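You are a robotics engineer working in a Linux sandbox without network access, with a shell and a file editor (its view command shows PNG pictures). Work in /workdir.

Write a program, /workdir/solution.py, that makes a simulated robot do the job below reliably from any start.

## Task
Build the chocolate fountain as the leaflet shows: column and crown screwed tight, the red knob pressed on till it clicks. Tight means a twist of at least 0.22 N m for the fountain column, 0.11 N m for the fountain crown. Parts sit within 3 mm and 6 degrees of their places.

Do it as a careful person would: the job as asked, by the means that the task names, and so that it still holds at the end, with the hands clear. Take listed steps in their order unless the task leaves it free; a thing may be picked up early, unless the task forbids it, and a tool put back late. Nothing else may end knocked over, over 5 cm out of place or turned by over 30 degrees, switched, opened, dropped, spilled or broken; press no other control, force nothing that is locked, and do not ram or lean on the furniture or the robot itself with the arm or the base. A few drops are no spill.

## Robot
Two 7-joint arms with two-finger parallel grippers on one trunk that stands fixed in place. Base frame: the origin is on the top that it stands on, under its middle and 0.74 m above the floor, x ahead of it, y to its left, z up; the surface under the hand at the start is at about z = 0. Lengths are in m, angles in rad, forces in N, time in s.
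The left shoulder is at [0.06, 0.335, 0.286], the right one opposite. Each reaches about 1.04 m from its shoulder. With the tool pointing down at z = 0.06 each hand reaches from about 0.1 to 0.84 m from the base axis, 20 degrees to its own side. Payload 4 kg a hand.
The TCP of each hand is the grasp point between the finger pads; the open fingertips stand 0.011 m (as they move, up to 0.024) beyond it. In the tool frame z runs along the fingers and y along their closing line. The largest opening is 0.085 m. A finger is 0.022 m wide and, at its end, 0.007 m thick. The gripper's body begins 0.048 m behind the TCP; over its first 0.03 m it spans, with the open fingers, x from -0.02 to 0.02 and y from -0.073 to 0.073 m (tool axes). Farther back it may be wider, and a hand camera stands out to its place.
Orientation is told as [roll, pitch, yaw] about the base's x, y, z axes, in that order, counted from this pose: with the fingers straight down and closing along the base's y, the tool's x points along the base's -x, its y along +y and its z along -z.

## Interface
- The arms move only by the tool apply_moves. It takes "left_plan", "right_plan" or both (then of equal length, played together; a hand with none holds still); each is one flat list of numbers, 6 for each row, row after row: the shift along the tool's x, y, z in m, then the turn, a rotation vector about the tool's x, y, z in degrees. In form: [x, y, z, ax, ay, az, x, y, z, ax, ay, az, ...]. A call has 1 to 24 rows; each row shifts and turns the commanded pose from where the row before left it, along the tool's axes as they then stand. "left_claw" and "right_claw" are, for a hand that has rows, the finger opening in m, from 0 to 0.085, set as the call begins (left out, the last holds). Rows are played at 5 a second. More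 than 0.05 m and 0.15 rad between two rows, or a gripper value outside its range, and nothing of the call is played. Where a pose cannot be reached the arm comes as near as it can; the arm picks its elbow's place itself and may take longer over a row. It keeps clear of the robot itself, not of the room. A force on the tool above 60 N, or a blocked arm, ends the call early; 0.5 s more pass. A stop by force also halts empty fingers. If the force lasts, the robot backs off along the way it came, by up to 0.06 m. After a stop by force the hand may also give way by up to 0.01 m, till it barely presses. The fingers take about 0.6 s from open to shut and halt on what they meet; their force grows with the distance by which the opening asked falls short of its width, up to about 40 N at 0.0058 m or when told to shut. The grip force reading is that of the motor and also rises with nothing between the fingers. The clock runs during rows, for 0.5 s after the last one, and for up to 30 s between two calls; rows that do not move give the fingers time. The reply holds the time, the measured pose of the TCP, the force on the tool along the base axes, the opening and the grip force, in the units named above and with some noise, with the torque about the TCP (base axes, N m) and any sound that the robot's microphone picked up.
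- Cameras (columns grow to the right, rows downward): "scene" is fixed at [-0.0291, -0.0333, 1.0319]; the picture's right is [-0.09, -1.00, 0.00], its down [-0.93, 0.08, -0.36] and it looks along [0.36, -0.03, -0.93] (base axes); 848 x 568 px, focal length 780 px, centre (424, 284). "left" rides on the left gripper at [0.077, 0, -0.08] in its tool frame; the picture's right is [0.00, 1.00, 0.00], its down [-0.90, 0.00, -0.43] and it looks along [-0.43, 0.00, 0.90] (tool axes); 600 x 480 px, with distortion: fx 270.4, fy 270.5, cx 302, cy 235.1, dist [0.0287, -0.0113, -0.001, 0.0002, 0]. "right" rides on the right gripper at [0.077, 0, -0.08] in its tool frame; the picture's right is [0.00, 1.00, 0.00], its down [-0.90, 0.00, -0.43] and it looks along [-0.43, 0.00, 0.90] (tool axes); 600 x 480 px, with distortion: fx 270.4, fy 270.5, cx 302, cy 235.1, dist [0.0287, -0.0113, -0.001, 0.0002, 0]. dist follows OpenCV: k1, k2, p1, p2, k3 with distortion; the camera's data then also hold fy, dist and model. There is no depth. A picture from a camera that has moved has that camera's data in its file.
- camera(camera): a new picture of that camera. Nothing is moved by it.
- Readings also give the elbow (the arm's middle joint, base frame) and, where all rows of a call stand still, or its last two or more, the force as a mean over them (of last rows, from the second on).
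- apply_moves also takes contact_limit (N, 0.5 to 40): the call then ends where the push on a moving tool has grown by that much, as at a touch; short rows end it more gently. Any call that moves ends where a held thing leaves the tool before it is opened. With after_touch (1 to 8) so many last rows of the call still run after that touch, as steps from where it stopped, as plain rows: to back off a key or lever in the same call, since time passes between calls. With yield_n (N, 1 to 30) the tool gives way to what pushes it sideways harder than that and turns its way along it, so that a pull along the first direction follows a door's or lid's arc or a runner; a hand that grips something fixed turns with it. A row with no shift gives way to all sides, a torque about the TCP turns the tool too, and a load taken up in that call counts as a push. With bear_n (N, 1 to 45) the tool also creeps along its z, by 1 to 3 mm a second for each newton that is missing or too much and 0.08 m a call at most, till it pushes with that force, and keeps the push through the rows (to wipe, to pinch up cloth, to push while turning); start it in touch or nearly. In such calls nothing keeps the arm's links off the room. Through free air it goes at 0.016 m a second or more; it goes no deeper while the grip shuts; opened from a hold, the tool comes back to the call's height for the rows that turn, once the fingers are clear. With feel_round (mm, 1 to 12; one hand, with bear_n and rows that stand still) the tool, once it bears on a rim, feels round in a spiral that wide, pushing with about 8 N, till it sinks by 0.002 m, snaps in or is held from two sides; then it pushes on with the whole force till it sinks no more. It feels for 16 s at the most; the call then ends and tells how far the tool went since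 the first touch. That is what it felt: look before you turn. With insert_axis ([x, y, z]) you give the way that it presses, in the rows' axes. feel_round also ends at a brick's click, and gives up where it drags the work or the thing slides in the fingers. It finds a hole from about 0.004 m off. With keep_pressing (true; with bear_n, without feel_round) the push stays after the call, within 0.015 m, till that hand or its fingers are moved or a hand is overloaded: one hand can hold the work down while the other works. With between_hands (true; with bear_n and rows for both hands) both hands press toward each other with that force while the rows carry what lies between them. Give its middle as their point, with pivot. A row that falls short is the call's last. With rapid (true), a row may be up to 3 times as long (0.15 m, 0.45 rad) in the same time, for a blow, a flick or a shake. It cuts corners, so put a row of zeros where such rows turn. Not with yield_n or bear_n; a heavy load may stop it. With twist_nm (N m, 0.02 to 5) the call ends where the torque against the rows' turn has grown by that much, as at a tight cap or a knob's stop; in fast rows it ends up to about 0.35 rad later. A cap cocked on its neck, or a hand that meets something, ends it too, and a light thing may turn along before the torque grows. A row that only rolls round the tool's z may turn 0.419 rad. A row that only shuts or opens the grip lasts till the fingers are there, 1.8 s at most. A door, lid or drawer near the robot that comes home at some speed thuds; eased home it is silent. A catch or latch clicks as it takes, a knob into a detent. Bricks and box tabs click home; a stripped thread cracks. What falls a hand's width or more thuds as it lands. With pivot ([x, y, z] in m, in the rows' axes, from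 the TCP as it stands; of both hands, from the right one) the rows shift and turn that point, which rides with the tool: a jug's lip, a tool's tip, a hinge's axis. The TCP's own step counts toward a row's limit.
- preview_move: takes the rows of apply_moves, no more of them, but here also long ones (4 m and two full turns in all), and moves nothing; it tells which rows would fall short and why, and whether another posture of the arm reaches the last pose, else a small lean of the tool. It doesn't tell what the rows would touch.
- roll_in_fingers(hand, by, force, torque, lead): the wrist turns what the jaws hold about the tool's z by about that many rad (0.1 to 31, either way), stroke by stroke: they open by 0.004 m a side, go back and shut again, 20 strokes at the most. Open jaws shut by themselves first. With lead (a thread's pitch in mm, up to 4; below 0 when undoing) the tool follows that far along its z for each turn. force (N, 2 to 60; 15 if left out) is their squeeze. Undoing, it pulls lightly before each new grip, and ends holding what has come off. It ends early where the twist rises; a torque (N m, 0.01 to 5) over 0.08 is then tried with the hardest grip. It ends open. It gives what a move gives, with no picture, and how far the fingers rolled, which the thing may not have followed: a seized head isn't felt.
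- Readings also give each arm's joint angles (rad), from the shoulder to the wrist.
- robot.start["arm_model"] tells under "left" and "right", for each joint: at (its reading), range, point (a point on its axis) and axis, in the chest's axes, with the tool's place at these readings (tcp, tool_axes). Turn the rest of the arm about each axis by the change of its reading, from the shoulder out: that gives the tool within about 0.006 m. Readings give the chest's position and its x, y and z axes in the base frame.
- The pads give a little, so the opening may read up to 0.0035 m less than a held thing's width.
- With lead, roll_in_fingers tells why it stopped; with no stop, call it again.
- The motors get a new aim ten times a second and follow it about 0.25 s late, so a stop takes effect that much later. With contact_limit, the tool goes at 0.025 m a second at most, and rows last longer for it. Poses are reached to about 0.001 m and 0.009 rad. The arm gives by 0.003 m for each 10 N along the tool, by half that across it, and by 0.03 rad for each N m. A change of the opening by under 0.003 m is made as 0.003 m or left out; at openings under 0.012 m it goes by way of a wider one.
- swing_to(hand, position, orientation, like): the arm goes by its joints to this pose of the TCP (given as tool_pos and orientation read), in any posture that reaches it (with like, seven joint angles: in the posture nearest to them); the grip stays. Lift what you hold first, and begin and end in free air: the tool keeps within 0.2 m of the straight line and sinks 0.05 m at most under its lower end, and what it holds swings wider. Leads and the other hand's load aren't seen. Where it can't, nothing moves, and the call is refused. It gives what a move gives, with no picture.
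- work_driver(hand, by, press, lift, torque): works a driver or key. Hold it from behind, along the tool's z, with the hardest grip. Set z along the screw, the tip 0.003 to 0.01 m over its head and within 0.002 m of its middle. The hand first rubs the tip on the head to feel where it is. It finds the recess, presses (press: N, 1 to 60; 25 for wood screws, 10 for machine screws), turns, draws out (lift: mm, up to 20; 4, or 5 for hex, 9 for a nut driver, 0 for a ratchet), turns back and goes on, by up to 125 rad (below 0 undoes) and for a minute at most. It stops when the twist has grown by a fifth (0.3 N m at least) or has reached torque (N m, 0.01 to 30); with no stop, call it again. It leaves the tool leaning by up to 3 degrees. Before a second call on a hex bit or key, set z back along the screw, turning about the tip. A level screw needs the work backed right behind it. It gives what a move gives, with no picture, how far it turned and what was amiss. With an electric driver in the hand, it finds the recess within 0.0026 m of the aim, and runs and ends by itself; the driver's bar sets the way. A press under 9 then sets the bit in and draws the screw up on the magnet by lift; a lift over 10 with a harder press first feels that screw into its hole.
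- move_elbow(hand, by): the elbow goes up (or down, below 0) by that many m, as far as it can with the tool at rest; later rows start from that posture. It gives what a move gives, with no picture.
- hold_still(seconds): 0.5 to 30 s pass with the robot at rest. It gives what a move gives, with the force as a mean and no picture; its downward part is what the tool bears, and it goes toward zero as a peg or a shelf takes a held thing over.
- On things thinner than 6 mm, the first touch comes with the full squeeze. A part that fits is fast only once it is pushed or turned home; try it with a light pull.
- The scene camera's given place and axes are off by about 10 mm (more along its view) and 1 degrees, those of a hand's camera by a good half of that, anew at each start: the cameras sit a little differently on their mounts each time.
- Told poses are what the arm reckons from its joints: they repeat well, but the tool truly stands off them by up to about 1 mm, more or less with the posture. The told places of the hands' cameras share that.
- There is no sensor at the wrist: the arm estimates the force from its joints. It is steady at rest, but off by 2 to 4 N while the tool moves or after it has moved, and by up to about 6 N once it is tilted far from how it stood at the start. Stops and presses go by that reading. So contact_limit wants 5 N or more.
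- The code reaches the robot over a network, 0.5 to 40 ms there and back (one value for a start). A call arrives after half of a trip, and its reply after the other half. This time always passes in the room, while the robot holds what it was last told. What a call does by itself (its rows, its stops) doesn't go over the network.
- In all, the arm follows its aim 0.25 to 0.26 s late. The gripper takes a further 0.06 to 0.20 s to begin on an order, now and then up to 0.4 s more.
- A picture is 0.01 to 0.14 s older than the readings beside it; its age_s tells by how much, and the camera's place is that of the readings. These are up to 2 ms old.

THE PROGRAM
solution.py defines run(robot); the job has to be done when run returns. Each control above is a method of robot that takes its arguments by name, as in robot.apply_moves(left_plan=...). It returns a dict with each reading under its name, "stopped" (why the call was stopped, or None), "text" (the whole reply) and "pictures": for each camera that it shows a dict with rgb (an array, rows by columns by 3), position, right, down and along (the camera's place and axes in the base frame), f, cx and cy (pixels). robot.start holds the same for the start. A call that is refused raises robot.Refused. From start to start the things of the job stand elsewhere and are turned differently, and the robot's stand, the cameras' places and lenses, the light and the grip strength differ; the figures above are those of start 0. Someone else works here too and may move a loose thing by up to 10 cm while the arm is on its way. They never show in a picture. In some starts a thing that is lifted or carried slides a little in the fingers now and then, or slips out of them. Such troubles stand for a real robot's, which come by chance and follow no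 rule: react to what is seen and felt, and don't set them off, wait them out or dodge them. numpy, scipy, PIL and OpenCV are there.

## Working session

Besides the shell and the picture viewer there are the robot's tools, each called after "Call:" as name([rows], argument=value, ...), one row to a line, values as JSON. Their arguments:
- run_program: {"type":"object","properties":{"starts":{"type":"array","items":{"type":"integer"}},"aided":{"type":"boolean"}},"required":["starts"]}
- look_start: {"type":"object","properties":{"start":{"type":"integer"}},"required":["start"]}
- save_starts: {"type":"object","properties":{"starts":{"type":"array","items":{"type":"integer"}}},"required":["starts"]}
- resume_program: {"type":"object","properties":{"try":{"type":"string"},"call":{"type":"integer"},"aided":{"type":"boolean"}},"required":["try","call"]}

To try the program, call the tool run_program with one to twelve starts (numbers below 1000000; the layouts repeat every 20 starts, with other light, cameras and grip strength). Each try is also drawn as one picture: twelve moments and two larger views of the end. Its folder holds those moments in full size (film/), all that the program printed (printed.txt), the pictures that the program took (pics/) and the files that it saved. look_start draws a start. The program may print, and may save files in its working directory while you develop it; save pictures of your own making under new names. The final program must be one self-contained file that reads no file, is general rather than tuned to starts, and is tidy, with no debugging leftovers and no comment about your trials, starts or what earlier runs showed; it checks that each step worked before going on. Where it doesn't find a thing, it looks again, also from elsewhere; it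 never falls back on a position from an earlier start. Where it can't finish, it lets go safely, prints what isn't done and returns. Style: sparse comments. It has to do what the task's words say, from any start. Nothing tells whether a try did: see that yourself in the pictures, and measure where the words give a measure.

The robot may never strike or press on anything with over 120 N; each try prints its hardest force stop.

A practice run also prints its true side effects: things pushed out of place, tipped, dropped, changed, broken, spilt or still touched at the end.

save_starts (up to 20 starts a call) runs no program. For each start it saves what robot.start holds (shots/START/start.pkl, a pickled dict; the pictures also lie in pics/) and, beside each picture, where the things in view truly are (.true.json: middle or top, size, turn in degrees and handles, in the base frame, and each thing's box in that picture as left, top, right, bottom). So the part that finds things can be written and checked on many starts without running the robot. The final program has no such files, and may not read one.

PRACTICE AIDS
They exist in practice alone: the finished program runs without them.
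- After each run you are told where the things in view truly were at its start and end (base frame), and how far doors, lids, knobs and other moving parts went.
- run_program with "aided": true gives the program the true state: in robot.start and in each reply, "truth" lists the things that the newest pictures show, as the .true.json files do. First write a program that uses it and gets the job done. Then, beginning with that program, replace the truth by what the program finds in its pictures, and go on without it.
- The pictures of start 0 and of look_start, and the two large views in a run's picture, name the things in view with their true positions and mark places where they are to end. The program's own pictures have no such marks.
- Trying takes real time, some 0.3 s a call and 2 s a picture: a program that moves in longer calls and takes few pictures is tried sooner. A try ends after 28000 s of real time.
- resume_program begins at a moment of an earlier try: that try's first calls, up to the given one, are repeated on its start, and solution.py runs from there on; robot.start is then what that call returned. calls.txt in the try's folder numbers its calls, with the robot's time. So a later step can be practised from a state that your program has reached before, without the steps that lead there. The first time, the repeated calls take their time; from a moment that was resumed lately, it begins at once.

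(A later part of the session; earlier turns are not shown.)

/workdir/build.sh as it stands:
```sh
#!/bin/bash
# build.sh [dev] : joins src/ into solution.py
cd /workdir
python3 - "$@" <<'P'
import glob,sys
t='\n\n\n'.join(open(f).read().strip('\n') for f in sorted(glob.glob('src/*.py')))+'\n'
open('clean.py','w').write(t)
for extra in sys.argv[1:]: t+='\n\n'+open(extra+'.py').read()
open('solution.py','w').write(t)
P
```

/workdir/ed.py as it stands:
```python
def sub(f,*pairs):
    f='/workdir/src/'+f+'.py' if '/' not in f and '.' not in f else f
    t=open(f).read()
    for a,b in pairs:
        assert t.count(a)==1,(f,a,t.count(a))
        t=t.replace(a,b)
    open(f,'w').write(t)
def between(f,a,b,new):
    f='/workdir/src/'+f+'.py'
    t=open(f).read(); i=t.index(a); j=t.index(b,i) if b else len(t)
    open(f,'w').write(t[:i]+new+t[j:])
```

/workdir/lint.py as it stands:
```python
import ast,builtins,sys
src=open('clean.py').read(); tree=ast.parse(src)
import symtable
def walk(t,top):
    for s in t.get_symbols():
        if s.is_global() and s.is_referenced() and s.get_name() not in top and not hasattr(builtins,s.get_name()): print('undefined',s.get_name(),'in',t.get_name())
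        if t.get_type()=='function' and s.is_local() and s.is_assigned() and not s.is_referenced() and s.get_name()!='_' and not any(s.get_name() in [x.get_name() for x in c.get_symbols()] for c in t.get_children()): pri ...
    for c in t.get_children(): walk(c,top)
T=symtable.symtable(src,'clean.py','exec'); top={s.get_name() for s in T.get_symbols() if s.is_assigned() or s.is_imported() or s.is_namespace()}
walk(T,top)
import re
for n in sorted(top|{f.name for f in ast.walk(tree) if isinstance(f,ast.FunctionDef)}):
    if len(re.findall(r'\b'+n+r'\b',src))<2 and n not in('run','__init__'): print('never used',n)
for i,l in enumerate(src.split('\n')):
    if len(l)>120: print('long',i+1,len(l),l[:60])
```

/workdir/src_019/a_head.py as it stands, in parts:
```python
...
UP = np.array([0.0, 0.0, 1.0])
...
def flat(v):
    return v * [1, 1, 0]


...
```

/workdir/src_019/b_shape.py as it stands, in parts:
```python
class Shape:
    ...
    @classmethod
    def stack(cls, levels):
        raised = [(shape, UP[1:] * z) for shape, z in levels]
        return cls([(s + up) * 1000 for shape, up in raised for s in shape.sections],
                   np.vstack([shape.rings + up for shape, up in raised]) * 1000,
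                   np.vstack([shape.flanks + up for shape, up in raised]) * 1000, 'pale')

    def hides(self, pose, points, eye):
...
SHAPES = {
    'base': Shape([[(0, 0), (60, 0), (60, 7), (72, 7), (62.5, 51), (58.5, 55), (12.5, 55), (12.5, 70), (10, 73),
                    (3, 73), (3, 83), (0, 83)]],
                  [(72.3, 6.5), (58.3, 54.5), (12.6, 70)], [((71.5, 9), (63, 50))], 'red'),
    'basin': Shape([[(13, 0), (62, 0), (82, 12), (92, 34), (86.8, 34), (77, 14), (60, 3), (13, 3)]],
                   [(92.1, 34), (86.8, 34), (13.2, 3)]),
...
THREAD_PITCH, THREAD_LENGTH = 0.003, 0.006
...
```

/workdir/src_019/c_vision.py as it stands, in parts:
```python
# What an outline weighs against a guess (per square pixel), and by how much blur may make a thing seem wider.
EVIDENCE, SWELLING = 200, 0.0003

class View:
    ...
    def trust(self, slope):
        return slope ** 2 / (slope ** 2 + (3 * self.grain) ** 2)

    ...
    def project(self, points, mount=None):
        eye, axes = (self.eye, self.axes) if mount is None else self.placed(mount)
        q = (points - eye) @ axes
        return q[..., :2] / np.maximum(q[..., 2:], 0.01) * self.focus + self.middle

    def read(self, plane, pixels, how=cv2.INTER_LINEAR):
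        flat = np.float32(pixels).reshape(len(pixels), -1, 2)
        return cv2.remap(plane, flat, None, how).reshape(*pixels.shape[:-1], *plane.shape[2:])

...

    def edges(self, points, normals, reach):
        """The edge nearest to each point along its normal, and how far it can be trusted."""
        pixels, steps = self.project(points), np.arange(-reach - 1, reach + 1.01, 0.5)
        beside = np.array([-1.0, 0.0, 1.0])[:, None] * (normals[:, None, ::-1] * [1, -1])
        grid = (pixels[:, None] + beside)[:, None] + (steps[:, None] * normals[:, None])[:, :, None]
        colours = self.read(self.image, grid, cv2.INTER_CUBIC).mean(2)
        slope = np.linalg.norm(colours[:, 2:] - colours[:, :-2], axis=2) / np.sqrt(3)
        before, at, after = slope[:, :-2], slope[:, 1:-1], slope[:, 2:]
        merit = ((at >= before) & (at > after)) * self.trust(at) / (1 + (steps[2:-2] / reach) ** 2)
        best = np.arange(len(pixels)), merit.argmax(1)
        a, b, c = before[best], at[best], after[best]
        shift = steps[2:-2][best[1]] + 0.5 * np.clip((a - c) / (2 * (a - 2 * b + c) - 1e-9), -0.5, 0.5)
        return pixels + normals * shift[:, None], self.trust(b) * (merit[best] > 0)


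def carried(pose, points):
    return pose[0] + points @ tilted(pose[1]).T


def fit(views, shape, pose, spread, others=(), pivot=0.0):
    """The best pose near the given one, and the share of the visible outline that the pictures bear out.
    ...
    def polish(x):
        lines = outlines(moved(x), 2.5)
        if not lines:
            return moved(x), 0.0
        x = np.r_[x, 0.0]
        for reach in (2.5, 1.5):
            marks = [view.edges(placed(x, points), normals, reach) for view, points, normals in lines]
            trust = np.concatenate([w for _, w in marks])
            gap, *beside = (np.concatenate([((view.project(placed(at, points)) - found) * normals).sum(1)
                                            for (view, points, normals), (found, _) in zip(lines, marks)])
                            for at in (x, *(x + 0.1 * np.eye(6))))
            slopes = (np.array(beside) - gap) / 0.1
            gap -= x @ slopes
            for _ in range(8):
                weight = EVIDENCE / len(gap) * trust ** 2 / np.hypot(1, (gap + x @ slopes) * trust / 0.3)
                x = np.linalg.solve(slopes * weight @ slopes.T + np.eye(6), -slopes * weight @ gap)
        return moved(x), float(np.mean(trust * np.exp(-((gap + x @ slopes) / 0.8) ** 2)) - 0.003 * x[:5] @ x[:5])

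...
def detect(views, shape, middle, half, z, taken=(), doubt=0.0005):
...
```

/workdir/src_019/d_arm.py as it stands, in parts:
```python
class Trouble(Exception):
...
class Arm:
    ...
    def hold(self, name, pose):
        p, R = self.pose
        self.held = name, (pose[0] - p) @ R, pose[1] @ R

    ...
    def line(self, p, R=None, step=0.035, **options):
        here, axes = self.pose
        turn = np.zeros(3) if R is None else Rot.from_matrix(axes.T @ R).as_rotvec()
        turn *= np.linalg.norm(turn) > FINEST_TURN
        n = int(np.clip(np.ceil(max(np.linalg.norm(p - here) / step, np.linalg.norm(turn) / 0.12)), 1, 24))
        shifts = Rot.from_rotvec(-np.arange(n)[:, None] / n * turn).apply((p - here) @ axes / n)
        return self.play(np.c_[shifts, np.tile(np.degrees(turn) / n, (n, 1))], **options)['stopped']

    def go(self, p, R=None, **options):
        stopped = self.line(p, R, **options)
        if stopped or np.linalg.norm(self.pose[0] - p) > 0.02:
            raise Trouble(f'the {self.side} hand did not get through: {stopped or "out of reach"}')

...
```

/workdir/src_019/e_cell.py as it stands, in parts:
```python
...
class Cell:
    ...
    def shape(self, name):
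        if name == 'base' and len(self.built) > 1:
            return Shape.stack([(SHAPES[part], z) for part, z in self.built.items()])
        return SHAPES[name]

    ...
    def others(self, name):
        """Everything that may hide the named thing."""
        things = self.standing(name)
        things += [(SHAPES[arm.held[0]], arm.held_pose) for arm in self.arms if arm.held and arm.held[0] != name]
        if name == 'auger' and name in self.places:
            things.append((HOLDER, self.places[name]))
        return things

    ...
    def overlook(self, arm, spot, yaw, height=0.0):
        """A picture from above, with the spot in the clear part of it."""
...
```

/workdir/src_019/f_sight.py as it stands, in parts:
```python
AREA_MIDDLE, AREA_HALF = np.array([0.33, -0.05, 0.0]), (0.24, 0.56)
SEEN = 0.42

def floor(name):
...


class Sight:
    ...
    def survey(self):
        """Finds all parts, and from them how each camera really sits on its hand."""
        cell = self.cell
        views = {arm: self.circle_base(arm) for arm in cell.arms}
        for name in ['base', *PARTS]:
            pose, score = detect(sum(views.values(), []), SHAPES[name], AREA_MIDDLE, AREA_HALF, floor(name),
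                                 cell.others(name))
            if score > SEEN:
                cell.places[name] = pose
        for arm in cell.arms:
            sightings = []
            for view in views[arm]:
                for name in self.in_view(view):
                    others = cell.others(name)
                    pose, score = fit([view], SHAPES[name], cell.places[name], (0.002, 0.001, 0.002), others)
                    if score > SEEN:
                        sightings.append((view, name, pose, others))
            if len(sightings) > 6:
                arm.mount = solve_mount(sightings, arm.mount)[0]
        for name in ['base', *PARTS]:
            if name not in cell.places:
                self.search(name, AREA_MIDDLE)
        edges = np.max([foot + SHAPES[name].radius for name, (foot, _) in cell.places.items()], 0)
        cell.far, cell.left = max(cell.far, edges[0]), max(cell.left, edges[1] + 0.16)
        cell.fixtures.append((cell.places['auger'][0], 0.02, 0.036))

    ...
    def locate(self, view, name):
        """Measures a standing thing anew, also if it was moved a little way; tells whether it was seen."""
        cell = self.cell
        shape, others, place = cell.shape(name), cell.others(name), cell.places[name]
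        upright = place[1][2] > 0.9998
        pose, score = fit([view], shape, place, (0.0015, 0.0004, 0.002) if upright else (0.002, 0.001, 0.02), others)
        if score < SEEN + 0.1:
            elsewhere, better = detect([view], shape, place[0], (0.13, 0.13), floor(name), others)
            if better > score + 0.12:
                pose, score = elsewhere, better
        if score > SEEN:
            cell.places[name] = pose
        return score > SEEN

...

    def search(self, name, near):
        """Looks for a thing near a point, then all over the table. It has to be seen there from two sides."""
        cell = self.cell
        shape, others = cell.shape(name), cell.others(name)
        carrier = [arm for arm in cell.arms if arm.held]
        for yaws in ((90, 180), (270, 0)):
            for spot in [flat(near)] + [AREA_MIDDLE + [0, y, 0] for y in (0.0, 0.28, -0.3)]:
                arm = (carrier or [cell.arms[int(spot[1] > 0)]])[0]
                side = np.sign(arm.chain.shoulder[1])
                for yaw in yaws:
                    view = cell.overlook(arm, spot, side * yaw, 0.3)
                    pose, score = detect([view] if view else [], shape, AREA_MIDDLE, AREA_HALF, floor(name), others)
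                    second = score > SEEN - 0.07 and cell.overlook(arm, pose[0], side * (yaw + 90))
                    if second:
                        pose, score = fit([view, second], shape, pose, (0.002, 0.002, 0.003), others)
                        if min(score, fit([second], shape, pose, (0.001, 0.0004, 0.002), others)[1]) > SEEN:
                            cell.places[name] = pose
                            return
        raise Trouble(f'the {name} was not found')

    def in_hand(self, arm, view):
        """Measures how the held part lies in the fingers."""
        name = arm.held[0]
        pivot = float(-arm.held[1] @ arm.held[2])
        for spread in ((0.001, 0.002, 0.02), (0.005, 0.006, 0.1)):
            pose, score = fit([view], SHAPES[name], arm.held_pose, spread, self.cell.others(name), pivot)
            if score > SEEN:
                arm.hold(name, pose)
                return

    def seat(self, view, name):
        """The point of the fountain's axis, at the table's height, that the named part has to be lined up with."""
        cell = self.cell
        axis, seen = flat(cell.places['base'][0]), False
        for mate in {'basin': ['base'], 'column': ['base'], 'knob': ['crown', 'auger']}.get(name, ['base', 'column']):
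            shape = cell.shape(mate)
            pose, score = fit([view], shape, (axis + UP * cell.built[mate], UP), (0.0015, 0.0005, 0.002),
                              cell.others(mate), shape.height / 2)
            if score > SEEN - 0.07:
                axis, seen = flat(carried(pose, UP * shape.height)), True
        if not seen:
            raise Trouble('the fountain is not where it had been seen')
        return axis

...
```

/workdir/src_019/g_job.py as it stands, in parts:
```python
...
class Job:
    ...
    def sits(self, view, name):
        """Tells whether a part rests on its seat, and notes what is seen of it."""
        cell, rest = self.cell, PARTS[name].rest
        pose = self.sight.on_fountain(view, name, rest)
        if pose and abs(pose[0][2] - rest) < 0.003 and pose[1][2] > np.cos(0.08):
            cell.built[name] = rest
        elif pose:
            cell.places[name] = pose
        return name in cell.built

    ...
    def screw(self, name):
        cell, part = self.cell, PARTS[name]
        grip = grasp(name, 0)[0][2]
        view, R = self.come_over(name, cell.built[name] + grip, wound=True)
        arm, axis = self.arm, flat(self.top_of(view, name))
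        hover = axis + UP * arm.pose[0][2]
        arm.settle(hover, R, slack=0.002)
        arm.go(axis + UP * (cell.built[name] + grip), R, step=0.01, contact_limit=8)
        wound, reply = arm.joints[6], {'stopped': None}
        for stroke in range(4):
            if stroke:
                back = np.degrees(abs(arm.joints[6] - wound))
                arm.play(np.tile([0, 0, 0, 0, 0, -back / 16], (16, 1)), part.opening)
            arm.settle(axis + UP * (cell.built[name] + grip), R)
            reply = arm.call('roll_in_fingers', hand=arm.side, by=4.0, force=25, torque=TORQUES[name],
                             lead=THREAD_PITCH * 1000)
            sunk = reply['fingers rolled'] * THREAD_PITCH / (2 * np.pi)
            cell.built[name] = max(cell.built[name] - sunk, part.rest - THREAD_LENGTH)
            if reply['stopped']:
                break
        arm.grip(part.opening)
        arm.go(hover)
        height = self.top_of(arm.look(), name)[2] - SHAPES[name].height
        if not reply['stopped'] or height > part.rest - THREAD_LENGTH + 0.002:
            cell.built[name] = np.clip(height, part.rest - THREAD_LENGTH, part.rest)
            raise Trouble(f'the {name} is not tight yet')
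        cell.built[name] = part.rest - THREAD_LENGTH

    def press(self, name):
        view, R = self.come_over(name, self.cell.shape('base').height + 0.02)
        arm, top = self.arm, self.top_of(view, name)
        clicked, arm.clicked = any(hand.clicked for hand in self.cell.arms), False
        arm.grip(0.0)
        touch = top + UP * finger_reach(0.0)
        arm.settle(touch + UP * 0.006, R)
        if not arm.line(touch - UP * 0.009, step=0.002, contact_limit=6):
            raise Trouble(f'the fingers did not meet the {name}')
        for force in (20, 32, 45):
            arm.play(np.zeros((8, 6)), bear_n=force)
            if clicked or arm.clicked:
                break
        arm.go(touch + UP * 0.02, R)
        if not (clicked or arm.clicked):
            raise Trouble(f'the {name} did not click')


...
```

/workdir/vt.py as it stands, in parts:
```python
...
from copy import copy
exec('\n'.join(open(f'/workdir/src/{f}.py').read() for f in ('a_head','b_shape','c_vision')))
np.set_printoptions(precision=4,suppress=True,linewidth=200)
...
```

View /workdir/v/a.png

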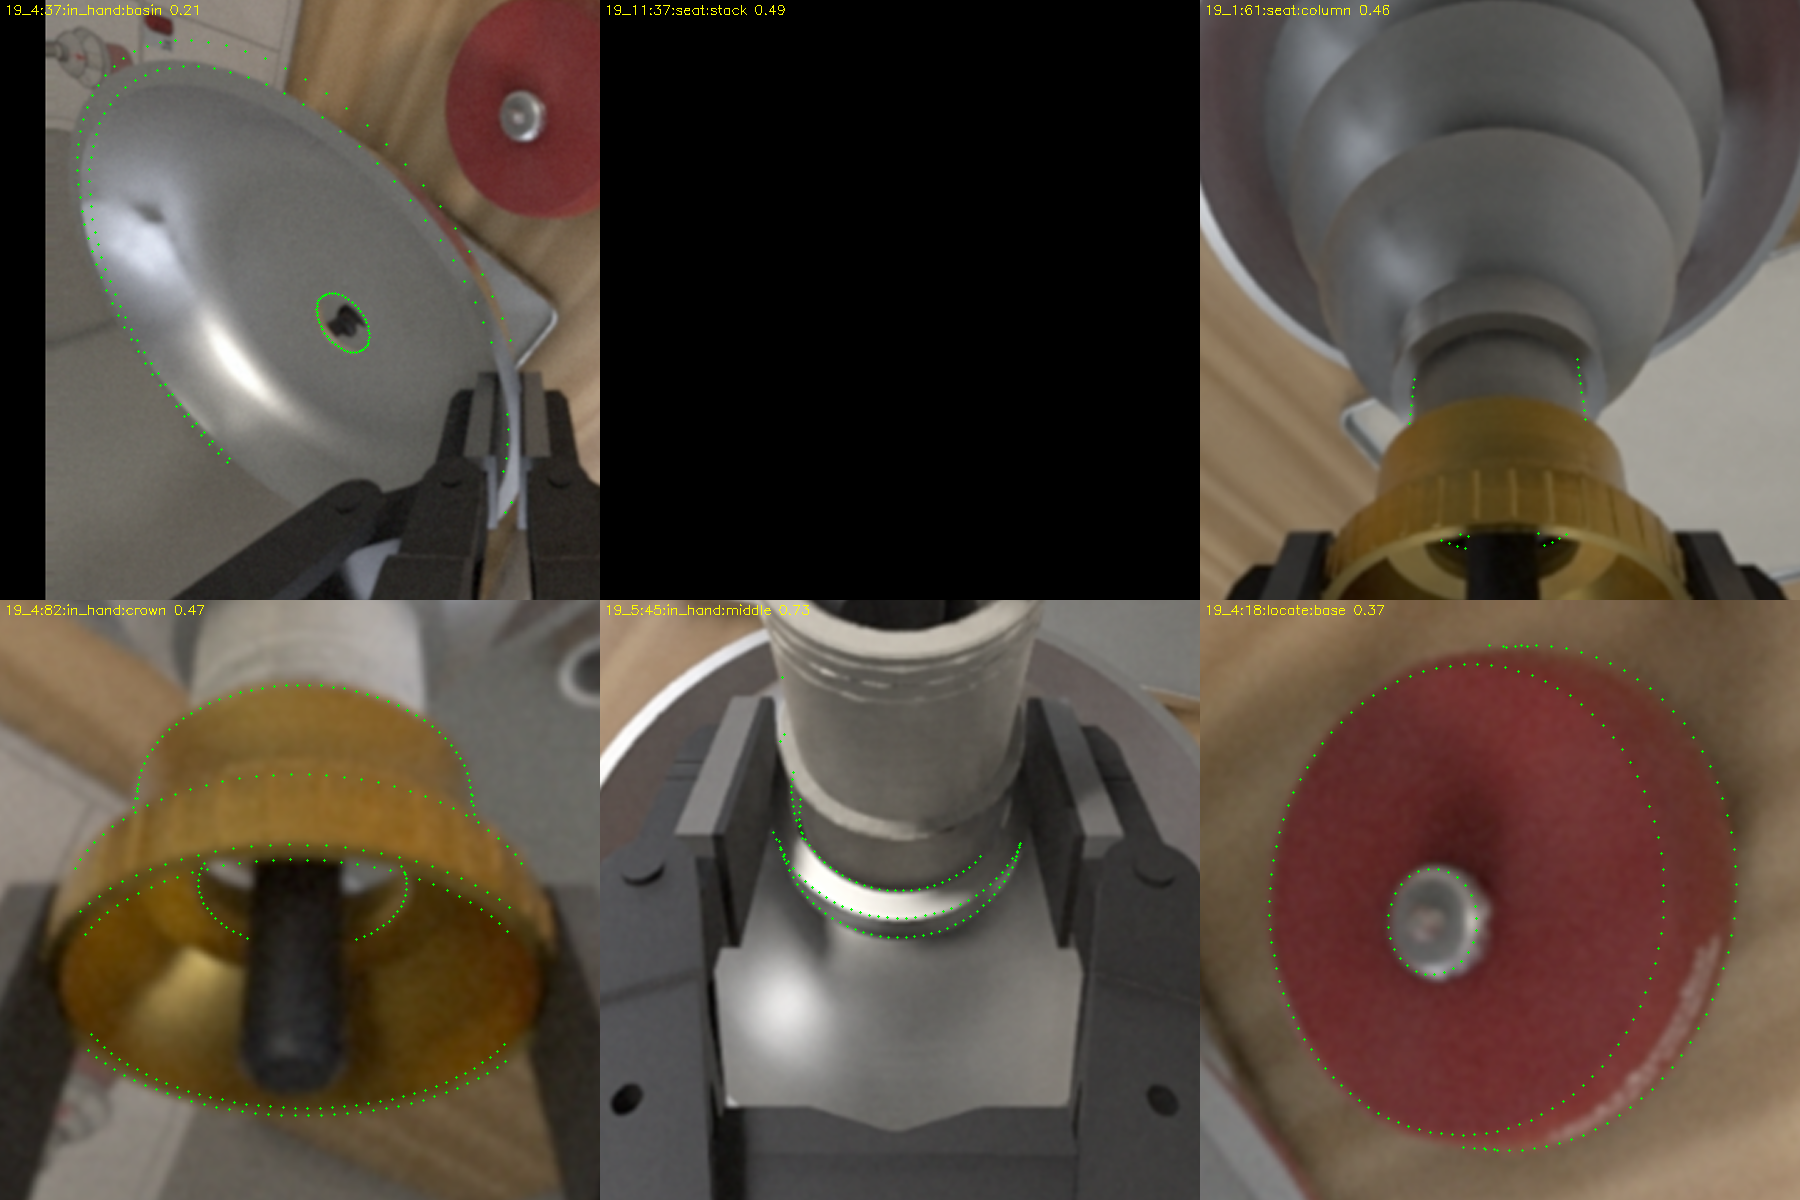

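```bash
cd /workdir; sed -n 166,176p runs/019_start2/printed.txt | cut -c1-330; for s in 1 2 3 4 5 11; do echo START $s; grep "in_hand" runs/019_start$s/printed.txt | awk '{ if ($NF>0) print }' | cut -c1-130; done; grep -n "left the tool" runs/01[5-8]*/printed.txt | cut -c1-260
```

```text
     fit v[31] locate<check_on large tier: 0.87 [ 0.3749 -0.3267  0.003 ] ax[-0. -0.] err [-0.1 -1.7 -1. ] tilt 0
  #156 321s l go<pick<put_on p[ 0.3933 -0.2608  0.0694] o[-0.2 65.4 74.9] F[-1.4, -0.2, 0.6] w0.0851 q[ 0.6  1.1 -0.1  1.6 -1.7  0.9  2.6] 
     fit v[32] locate<pick large tier: 0.79 [ 0.3749 -0.3273  0.0035] ax[-0. -0.] err [-0.1 -2.3 -0.5] tilt 0
  #159 323s l go<settle<pick p[ 0.392  -0.2637  0.0695] o[-0.2 65.2 75. ] F[-0.2, -1.2, -1.4] w0.0851 q[ 0.6  1.1 -0.1  1.6 -1.7  0.9  2.6] 
  #160 326s l go<pick<put_on p[ 0.3773 -0.3192  0.0443] o[-0.2 65.2 74.9] F[-2.0, 1.0, -1.4] w0.0851 q[ 0.7  1.2 -0.1  1.4 -1.7  0.9  2.6] 
     fit v[33] locate<pick large tier: 0.76 [ 0.3749 -0.327   0.0038] ax[-0. -0.] err [-0.1 -2.  -0.2] tilt 0
  #163 329s l grip<pick<put_on p[ 0.3774 -0.3192  0.0444] o[-0.2 65.2 74.9] F[-2.1, 1.5, -0.5] w0.0528 q[ 0.7  1.2 -0.1  1.5 -1.7  0.9  2.6] 
  #164 331s l go<pick<put_on p[ 0.3772 -0.3193  0.0793] o[-0.3 65.2 74.8] F[-1.1, -0.9, -0.6] w0.0389 q[ 0.7  1.1 -0.1  1.5 -1.7  0.9  2.6] >> ['stopped in row 4 (left hand): the held thing left the tool; the commanded pose is now the measured one']
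While trying to put on the large tier: the large tier slipped from the fingers.
  #165 333s l grip<back_off<run p[ 0.377  -0.3193  0.0793] o[-0.3 65.2 74.8] F[-1.2, -0.9, -0.7] w0.0851 q[ 0.7  1.1 -0.1  1.5 -1.7  0.9  2.6] 
  #166 334s l back_off<run<run p[ 0.3867 -0.2841  0.0967] o[-0.3 65.2 74.8] F[-0.5, -1.8, -0.4] w0.0851 q[ 0.6  1.1 -0.1  1.6 -1.7  0.9  2.6] 
START 1
     fit v[69] in_hand<put_on knob: 0.69 [ 0.3505 -0.0514  0.2597] ax[0.005 0.002] err [1.5 1.6 1.2] tilt 1
     fit v[70] in_hand<insert knob: 0.61 [ 0.3513 -0.0507  0.2454] ax[0.005 0.008] err [1.4 1.4 0.9] tilt 1
START 2
     fit v[13] in_hand<put_on basin: 0.71 [0.2594 0.0536 0.2083] ax[-0.012  0.006] err [0.2 0.7 0.3] tilt 1
     fit v[15] in_hand<insert basin: 0.70 [ 0.3142 -0.0066  0.0565] ax[-0.031 -0.001] err [ 0.6  0.4 -0.5] tilt 2
     fit v[63] in_hand<put_on crown: 0.69 [ 0.2852 -0.0593  0.2732] ax[0.011 0.021] err [-0.7 -1.  -0.3] tilt 2
START 3
     fit v[73] in_hand<put_on crown: 0.80 [0.3509 0.0191 0.2164] ax[ 0.002 -0.001] err [ 1.9  0.1 -0.1] tilt 1
     fit v[83] in_hand<insert knob: 0.68 [0.3503 0.0212 0.2446] ax[-0.002 -0.002] err [2.3 2.2 0.1] tilt 1
START 4
     fit v[18] in_hand<put_on basin: 0.50 [0.2695 0.0104 0.2059] ax[-0.007  0.007] err [-0.6  0.5 -0.1] tilt 1
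     fit v[37] in_hand<put_on basin: 0.21 [0.3029 0.023  0.208 ] ax[0.006 0.031] err [ 0.  -2.5  1. ] tilt 4
     fit v[37] in_hand<put_on basin: 0.45 [0.3032 0.0257 0.2069] ax[-0.044  0.062] err [-0.5  0.7 -0.1] tilt 4
     fit v[58] in_hand<put_on large tier: 0.44 [0.4171 0.1076 0.2673] ax[0.018 0.024] err [-1.6  0.   1.2] tilt 4
     fit v[59] in_hand<put_on large tier: 0.68 [ 0.3229 -0.0546  0.1914] ax[0.022 0.042] err [-1.8  0.   1.4] tilt 3
     fit v[60] in_hand<put_on large tier: 0.55 [ 0.3237 -0.0541  0.1168] ax[0.    0.032] err [-2.3 -0.6  0.8] tilt 1
     fit v[66] in_hand<put_on middle tier: 0.74 [ 0.4109 -0.2047  0.2783] ax[ 0.003 -0.007] err [-0.   1.2 -0.7] tilt 1
     fit v[82] in_hand<put_on crown: 0.47 [ 0.3247 -0.0516  0.2155] ax[-0.001  0.008] err [-0.4  1.5 -1. ] tilt 1
     fit v[90] in_hand<put_on knob: 0.57 [ 0.2797 -0.0952  0.2736] ax[-0.038 -0.053] err [-0.7  0.2  0. ] tilt 5
     fit v[91] in_hand<put_on knob: 0.66 [ 0.3269 -0.0504  0.2607] ax[-0.008 -0.011] err [-0.2  0.4  0.2] tilt 1
START 5
     fit v[20] in_hand<put_on column: 0.67 [ 0.3543 -0.0476  0.2095] ax[0.01 0.  ] err [ 0.   1.4 -1. ] tilt 1
     fit v[58] in_hand<put_on crown: 0.70 [ 0.3955 -0.1175  0.2158] ax[0.007 0.003] err [ 0.6  0.5 -0.7] tilt 1
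START 11
     fit v[14] in_hand<put_on basin: 0.71 [ 0.3635 -0.0064  0.09  ] ax[-0.015  0.027] err [ 0.3 -0.9  0. ] tilt 2
     fit v[58] in_hand<put_on crown: 0.79 [ 0.3634 -0.0088  0.214 ] ax[-0.004 -0.   ] err [ 0.3 -0.8 -0.5] tilt 1
     fit v[68] in_hand<put_on knob: 0.74 [ 0.3472 -0.0691  0.2725] ax[-0.022  0.011] err [-0.1  0.  -0. ] tilt 2
```

```bash
cd /workdir; python3 - <<'P'
from ed import *
between('c_vision','    def edges(self','def carried(','''    def edges(self, points, normals, reach):
        """The edge nearest to each point along its normal, and how clearly it runs the right way."""
        pixels, steps = self.project(points), np.arange(-reach - 1, reach + 1.01, 0.5)
        beside = np.array([-1.0, 0.0, 1.0])[:, None] * (normals[:, None, ::-1] * [1, -1])
        grid = (pixels[:, None] + beside)[:, None] + (steps[:, None] * normals[:, None])[:, :, None]
        colours = self.read(self.image, grid, cv2.INTER_CUBIC)
        slope = np.linalg.norm((colours[:, 2:] - colours[:, :-2]).mean(2), axis=2) / np.sqrt(3)
        skew = np.linalg.norm(colours[:, 2:-2, 2] - colours[:, 2:-2, 0], axis=2) / np.sqrt(3)
        before, at, after = slope[:, :-2], slope[:, 1:-1], slope[:, 2:]
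        clear = ((at >= before) & (at > after)) * at ** 2 / (at ** 2 + skew ** 2 + (1.2 * self.grain) ** 2)
        best = np.arange(len(pixels)), (clear * self.trust(at) / (1 + (steps[2:-2] / reach) ** 2)).argmax(1)
        a, b, c = before[best], at[best], after[best]
        shift = steps[2:-2][best[1]] + 0.5 * np.clip((a - c) / (2 * (a - 2 * b + c) - 1e-9), -0.5, 0.5)
        return pixels + normals * shift[:, None], clear[best]


''')
sub('c_vision',("weight = EVIDENCE / len(gap) * trust","weight = EVIDENCE / (len(gap) + 40) * trust"),
("((gap + x @ slopes) / 0.8) ** 2","((gap + x @ slopes) / 1.2) ** 2"),("EVIDENCE, SWELLING = 200,","EVIDENCE, SWELLING = 250,"))
P
python3 ev.py 19_1,19_2,19_3,19_4,19_5,19_11
```

```text
in_hand      auger        n  6 | score min 0.69 med 0.83 xy rms 1.2 max 1.8 z mean -0.5 max 1.1 tilt max 0.010 | score min 0.65 med 0.84 xy rms 1.2 max 1.8 z mean -0.4 max 1.1 tilt max 0.010
in_hand      basin        n 20 | score min 0.21 med 0.70 xy rms 1.2 max 2.5 z mean -0.2 max 1.0 tilt max 0.076 | score min 0.35 med 0.77 xy rms 1.3 max 2.4 z mean -0.2 max 1.0 tilt max 0.031
in_hand      column       n 18 | score min 0.48 med 0.68 xy rms 1.2 max 2.2 z mean -1.1 max 2.2 tilt max 0.010 | score min 0.57 med 0.74 xy rms 1.2 max 2.2 z mean -1.1 max 2.3 tilt max 0.010
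in_hand      crown        n 18 | score min 0.45 med 0.75 xy rms 1.1 max 2.1 z mean -0.5 max 1.2 tilt max 0.023 | score min 0.59 med 0.79 xy rms 1.1 max 2.1 z mean -0.5 max 1.2 tilt max 0.023
in_hand      knob         n 18 | score min 0.57 med 0.68 xy rms 1.6 max 3.2 z mean 0.5 max 1.6 tilt max 0.066 | score min 0.65 med 0.70 xy rms 1.5 max 3.1 z mean 0.4 max 1.6 tilt max 0.062
in_hand      large tier   n 24 | score min 0.44 med 0.71 xy rms 1.1 max 2.3 z mean 0.7 max 1.7 tilt max 0.048 | score min 0.55 med 0.76 xy rms 1.1 max 2.3 z mean 0.7 max 1.7 tilt max 0.047
in_hand      middle tier  n 24 | score min 0.56 med 0.72 xy rms 1.0 max 1.7 z mean -0.5 max 1.8 tilt max 0.015 | score min 0.61 med 0.76 xy rms 1.0 max 1.7 z mean -0.5 max 1.8 tilt max 0.013
in_hand      small tier   n 18 | score min 0.59 med 0.70 xy rms 1.0 max 1.7 z mean 0.5 max 1.8 tilt max 0.011 | score min 0.64 med 0.75 xy rms 1.0 max 1.7 z mean 0.5 max 1.7 tilt max 0.015
locate       auger        n 27 | score min 0.60 med 0.70 xy rms 1.5 max 2.5 z mean -0.6 max 1.0 tilt max 0.003 | score min 0.55 med 0.70 xy rms 1.5 max 3.2 z mean 0.0 max 0.1 tilt max 0.002
locate       base         n 11 | score min 0.37 med 0.60 xy rms 1.0 max 1.7 z mean -0.2 max 0.4 tilt max 0.001 | score min 0.56 med 0.74 xy rms 1.2 max 2.1 z mean -0.6 max 0.7 tilt max 0.001
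locate       basin        n 19 | score min 0.71 med 0.85 xy rms 1.3 max 2.5 z mean -0.4 max 1.3 tilt max 0.005 | score min 0.77 med 0.88 xy rms 1.3 max 2.5 z mean -0.2 max 0.6 tilt max 0.004
locate       column       n 18 | score min 0.54 med 0.70 xy rms 1.4 max 2.6 z mean -0.5 max 1.2 tilt max 0.003 | score min 0.62 med 0.74 xy rms 1.2 max 2.3 z mean -0.6 max 0.9 tilt max 0.002
locate       crown        n 45 | score min 0.46 med 0.68 xy rms 1.6 max 4.0 z mean -1.0 max 2.8 tilt max 0.001 | score min 0.58 med 0.71 xy rms 1.6 max 4.0 z mean -0.5 max 0.8 tilt max 0.001
locate       knob         n 52 | score min 0.57 med 0.77 xy rms 1.5 max 3.0 z mean -1.4 max 2.1 tilt max 0.001 | score min 0.54 med 0.80 xy rms 1.6 max 3.8 z mean -0.5 max 0.8 tilt max 0.000
locate       large tier   n 22 | score min 0.62 med 0.80 xy rms 1.7 max 3.5 z mean -0.5 max 1.8 tilt max 0.001 | score min 0.70 med 0.86 xy rms 1.5 max 3.3 z mean 0.0 max 0.4 tilt max 0.001
locate       middle tier  n 30 | score min 0.53 med 0.77 xy rms 1.4 max 3.1 z mean -0.5 max 1.2 tilt max 0.001 | score min 0.56 med 0.83 xy rms 1.5 max 3.2 z mean -0.0 max 0.2 tilt max 0.001
locate       small tier   n 30 | score min 0.45 med 0.70 xy rms 1.3 max 2.9 z mean -0.9 max 1.9 tilt max 0.002 | score min 0.48 med 0.79 xy rms 1.4 max 3.1 z mean 0.0 max 0.3 tilt max 0.001
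locate       stack        n 82 | score min 0.50 med 0.69 xy rms 1.3 max 3.2 z mean -0.5 max 1.0 tilt max 0.006 | score min 0.58 med 0.73 xy rms 1.3 max 3.1 z mean -0.5 max 1.0 tilt max 0.003
on_fountain  auger        n  6 | score min 0.82 med 0.85 xy rms 1.3 max 1.8 z mean -0.6 max 1.5 tilt max 0.006 | score min 0.77 med 0.81 xy rms 1.1 max 1.5 z mean -0.6 max 1.5 tilt max 0.004
on_fountain  basin        n  6 | score min 0.60 med 0.73 xy rms 1.1 max 2.1 z mean -0.4 max 0.6 tilt max 0.003 | score min 0.72 med 0.79 xy rms 1.1 max 2.1 z mean -0.4 max 0.6 tilt max 0.003
on_fountain  column       n 18 | score min 0.53 med 0.72 xy rms 1.0 max 2.2 z mean -0.7 max 1.9 tilt max 0.004 | score min 0.61 med 0.76 xy rms 1.1 max 2.2 z mean -0.8 max 1.9 tilt max 0.003
on_fountain  crown        n 18 | score min 0.52 med 0.77 xy rms 1.3 max 2.9 z mean -0.1 max 1.1 tilt max 0.009 | score min 0.60 med 0.78 xy rms 1.3 max 2.9 z mean -0.1 max 1.2 tilt max 0.009
on_fountain  knob         n 12 | score min 0.47 med 0.71 xy rms 1.5 max 2.6 z mean 0.5 max 1.6 tilt max 0.027 | score min 0.54 med 0.73 xy rms 1.4 max 2.6 z mean 0.4 max 1.6 tilt max 0.025
on_fountain  large tier   n  6 | score min 0.66 med 0.78 xy rms 1.2 max 2.0 z mean 0.6 max 1.5 tilt max 0.006 | score min 0.73 med 0.83 xy rms 1.3 max 1.9 z mean 0.6 max 1.5 tilt max 0.006
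on_fountain  middle tier  n  6 | score min 0.66 med 0.72 xy rms 0.8 max 1.2 z mean 0.7 max 1.1 tilt max 0.005 | score min 0.75 med 0.78 xy rms 0.8 max 1.2 z mean 0.8 max 1.0 tilt max 0.006
on_fountain  small tier   n  6 | score min 0.64 med 0.71 xy rms 1.2 max 2.3 z mean 1.2 max 2.1 tilt max 0.012 | score min 0.73 med 0.78 xy rms 1.2 max 2.3 z mean 1.2 max 2.2 tilt max 0.013
search       base         n  3 | score min 0.00 med 0.36 xy rms 1.8 max 2.4 z mean -0.7 max 2.2 tilt max 0.002 | score min 0.00 med 0.52 xy rms 1.8 max 2.4 z mean -0.7 max 2.2 tilt max 0.002
search       crown        n  2 | score min 0.52 med 0.55 xy rms 1.9 max 2.6 z mean -1.5 max 2.8 tilt max 0.001 | score min 0.62 med 0.65 xy rms 1.9 max 2.6 z mean -1.5 max 2.8 tilt max 0.001
search       large tier   n  1 | score min 0.84 med 0.84 xy rms 0.7 max 0.7 z mean -0.3 max 0.3 tilt max 0.000 | score min 0.89 med 0.89 xy rms 0.7 max 0.7 z mean -0.3 max 0.3 tilt max 0.000
seat         auger        n 18 | score min 0.44 med 0.73 xy rms 1.2 max 2.1 z mean -0.0 max 0.2 tilt max 0.002 | score min 0.50 med 0.72 xy rms 1.2 max 2.2 z mean -0.0 max 0.2 tilt max 0.001
seat         base         n 18 | score min 0.43 med 0.63 xy rms 1.0 max 1.5 z mean -0.6 max 0.9 tilt max 0.001 | score min 0.61 med 0.75 xy rms 1.0 max 1.5 z mean -0.6 max 0.9 tilt max 0.001
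seat         column       n 90 | score min 0.43 med 0.63 xy rms 1.1 max 3.3 z mean -0.4 max 0.7 tilt max 0.004 | score min 0.42 med 0.68 xy rms 1.1 max 3.2 z mean -0.4 max 0.7 tilt max 0.004
seat         crown        n 18 | score min 0.58 med 0.74 xy rms 1.4 max 2.7 z mean -0.4 max 0.6 tilt max 0.001 | score min 0.64 med 0.77 xy rms 1.4 max 2.6 z mean -0.5 max 0.6 tilt max 0.001
seat         stack        n108 | score min 0.37 med 0.57 xy rms 1.2 max 3.1 z mean -0.5 max 1.6 tilt max 0.006 | score min 0.45 med 0.67 xy rms 1.2 max 3.1 z mean -0.5 max 1.4 tilt max 0.006
```

```bash
cd /workdir; grep -h "fingers rolled" runs/019_start*/printed.txt | sed 's/.*>> //' | cut -c1-220 | grep stopped; python3 - <<'P'
from ed import *
sub('f_sight',("SEEN = 0.42","SEEN = 0.44"),
("""            if score > SEEN:
                cell.places[name] = pose
        for arm""","""            if score > SEEN - 0.04:
                cell.places[name] = pose
        for arm"""),
("if score < SEEN + 0.1:","if score < SEEN + 0.14:"))
between('f_sight','    def search(','    def seat(','''    def search(self, name, near):
        """Looks for a thing near a point, then all over the table, till two pictures show it at one place."""
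        cell = self.cell
        carrier = [arm for arm in cell.arms if arm.held]
        for spot in [flat(near)] + [AREA_MIDDLE + [0, y, 0] for y in (0.28, -0.3, 0.0)]:
            arm, hits = (carrier or [cell.arms[int(spot[1] > 0)]])[0], []
            for yaw in np.array([90, 180, 270, 0]) * np.sign(arm.chain.shoulder[1]):
                view = cell.overlook(arm, hits[-1] if hits else spot, yaw, 0.3)
                pose, score = detect([view] if view else [], cell.shape(name), AREA_MIDDLE, AREA_HALF, floor(name),
                                     cell.others(name))
                if score > SEEN:
                    if any(np.linalg.norm(pose[0] - hit) < 0.008 for hit in hits):
                        cell.places[name] = pose
                        return
                    hits.append(pose[0])
        raise Trouble(f'the {name} was not found')

    def in_hand(self, arm, view):
        """Measures how the held part lies in the fingers."""
        name = arm.held[0]
        pivot = float(-arm.held[1] @ arm.held[2])
        still, slid = (fit([view], SHAPES[name], arm.held_pose, spread, self.cell.others(name), pivot)
                       for spread in ((0.001, 0.002, 0.02), (0.003, 0.005, 0.08)))
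        pose, score = slid if slid[1] > still[1] + 0.05 else still
        if score > SEEN:
            arm.hold(name, pose)

''')
sub('b_shape',("""        return cls([(s + up) * 1000 for shape, up in raised for s in shape.sections],
                   np.vstack([shape.rings + up for shape, up in raised]) * 1000,
                   np.vstack([shape.flanks + up for shape, up in raised]) * 1000, 'pale')
""","""        whole = cls([(s + up) * 1000 for shape, up in raised for s in shape.sections],
                    np.vstack([shape.rings + up for shape, up in raised]) * 1000,
                    np.vstack([shape.flanks + up for shape, up in raised]) * 1000)
        whole.inside = levels[1][0].inside + UP * levels[1][1]
        return whole
"""),
("""    def stack(cls, levels):
""","""    def stack(cls, levels):
        \"\"\"Shapes at their heights as one, which is known by the colour of the second.\"\"\"
"""))
sub('g_job',("abs(pose[0][2] - rest) < 0.003 and","abs(pose[0][2] - rest) < 0.004 and"),
("        arm.go(touch + UP * 0.02, R)\n","        arm.line(arm.pose[0] + UP * 0.04)\n"),
("height > part.rest - THREAD_LENGTH + 0.002","height > part.rest - THREAD_LENGTH + 0.0025"))
P
./build.sh dev; python3 -c "import solution"; python3 lint.py | grep -v ^unused; cat > summ.py <<'P'
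import sys,glob,re
for d in sorted(glob.glob('/workdir/runs/%03d_*'%int(sys.argv[1])),key=lambda d:int(d.split('start')[-1])):
    T=open(d+'/printed.txt').read().split('\n'); print('##',d.split('/')[-1],[l for l in T if l.startswith(('calls','The fountain','Stopped','The hands'))])
    roll=0;out=[]
    for i,l in enumerate(T):
        m=re.search(r'fingers rolled: ([-\d.]+)',l)
        if m:
            roll+=float(m[1])
            if 'stopped' in l: out.append('%.1f'%roll); roll=0
        if 'While' in l or 'REFUSED' in l or 'Traceback' in l or 'Error' in l: print('   ',i,l[:150])
        if 'left the tool' in l: print('   ',i,l[:60])
        if 'heard' in l: out.append(re.search(r'heard[^\']*',l)[0]+'@'+l.split()[3].split('<')[0]+re.search(r'F\[[^,]*,[^,]*,([^\]]*)',l)[1])
        if 'search<' in l and 'det' in l: out.append('S')
    low=sorted((float(m[1]),l.split()[1],l.split()[2],l.split(':')[0].split()[-1]) for l in T for m in [re.search(r'^     fit .*?: ([-\d.]+)',l)] if m)[:4]
    print('   ',' '.join(out),'| inserts',sum('in_hand<insert' in l for l in T)//2,'| low',low)
P
python3 summ.py 19
```

```text
['fingers rolled: 0.716', 'strokes: 2', 'stopped: the twist at the wrist rose to the torque asked for']
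['fingers rolled: 0.367', 'strokes: 2', 'stopped: the twist at the wrist rose to the torque asked for']
['fingers rolled: 0.541', 'strokes: 2', 'stopped: the twist at the wrist rose to the torque asked for']
['fingers rolled: 0.367', 'strokes: 2', 'stopped: the twist at the wrist rose to the torque asked for']
['fingers rolled: 0.541', 'strokes: 2', 'stopped: the twist at the wrist rose to the torque asked for']
['fingers rolled: 0.367', 'strokes: 2', 'stopped: the twist at the wrist rose to the torque asked for']
['fingers rolled: 0.541', 'strokes: 2', 'stopped: the twist at the wrist rose to the torque asked for']
['fingers rolled: 0.367', 'strokes: 2', 'stopped: the twist at the wrist rose to the torque asked for']
['fingers rolled: 0.541', 'strokes: 2', 'stopped: the twist at the wrist rose to the torque asked for']
['fingers rolled: 0.384', 'strokes: 2', 'stopped: the twist at the wrist rose to the torque asked for']
['fingers rolled: 0.716', 'strokes: 2', 'stopped: the twist at the wrist rose to the torque asked for']
['fingers rolled: 0.384', 'strokes: 2', 'stopped: the twist at the wrist rose to the torque asked for']
## 019_start1 ['The fountain is built.', 'calls 352 looks 73 cpu 56']
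    276 While trying to put on the crown: the crown has been moved.
    12.7 12.4 heard: snap@press 32.0 | inserts 3 | low [(0.15, 'v[55]', 'locate<pick', 'crown'), (0.43, 'v[37]', 'seat<insert', 'column'), (0.45, 'v[37]', 'seat<insert', 'stack4'), (0.46, 'v[61]', 'seat<insert', 'column')]
## 019_start2 ['The fountain is built.', 'calls 374 looks 77 cpu 58']
    172   #164 331s l go<pick<put_on p[ 0.3772 -0.3193  0.0793] o[-0
    173 While trying to put on the large tier: the large tier slipped from the fingers.
    12.5 S 12.4 heard: snap@press 31.7 | inserts 3 | low [(0.24, 'v[34]', 'on_fountain<sits', 'tier'), (0.37, 'v[42]', 'seat<put_on', 'stack4'), (0.45, 'v[41]', 'seat<put_on', 'stack4'), (0.5, 'v[42]', 'seat<put_on', 'column')]
## 019_start3 ['The fountain is built.', 'calls 411 looks 86 cpu 61']
    S S S S S S S S S S S S S S 12.5 12.4 heard: snap@press 20.6 | inserts 3 | low [(0.46, 'v[32]', 'locate<check_on', 'crown'), (0.46, 'v[50]', 'seat<put_on', 'stack4'), (0.51, 'v[50]', 'seat<put_on', 'column'), (0.51, 'v[66]', 'seat<put_on', 'stack6')]
## 019_start4 ['The fountain is built.', 'calls 432 looks 95 cpu 66']
    70 While trying to put on the basin: the basin has been moved.
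    143 REFUSED swing_to it found no way there; nothing moved {'hand': 'left', 'position': [0.4713623662538551, -0.10990001774349652, 0.6779031128773549], 'li
    144 While trying to put on the basin: a move was refused: it found no way there; nothing moved.
    S S S S S S S S S S S S S S S S S 12.5 12.4 heard: snap@press 19.4 | inserts 3 | low [(0.0, 'v[27]', 'search<put_on', 'base'), (0.15, 'v[14]', 'locate<pick', 'basin'), (0.21, 'v[37]', 'in_hand<put_on', 'basin'), (0.36, 'v[23]', 'search<put_on', 'base')]
## 019_start5 ['The fountain is built.', 'calls 354 looks 71 cpu 52']
    12.7 12.4 heard: snap@press 20.1 | inserts 3 | low [(0.38, 'v[52]', 'seat<insert', 'stack6'), (0.43, 'v[35]', 'seat<put_on', 'stack4'), (0.45, 'v[51]', 'seat<put_on', 'stack6'), (0.46, 'v[44]', 'seat<put_on', 'stack5')]
## 019_start11 ['The fountain is built.', 'calls 359 looks 73 cpu 55']
    335 While trying to put on the knob: the knob has been moved.
    12.5 12.4 heard: snap@press 32.1 | inserts 3 | low [(0.14, 'v[64]', 'locate<pick', 'knob'), (0.49, 'v[37]', 'seat<insert', 'column'), (0.49, 'v[37]', 'seat<insert', 'stack4'), (0.49, 'v[59]', 'seat<insert', 'column')]
```

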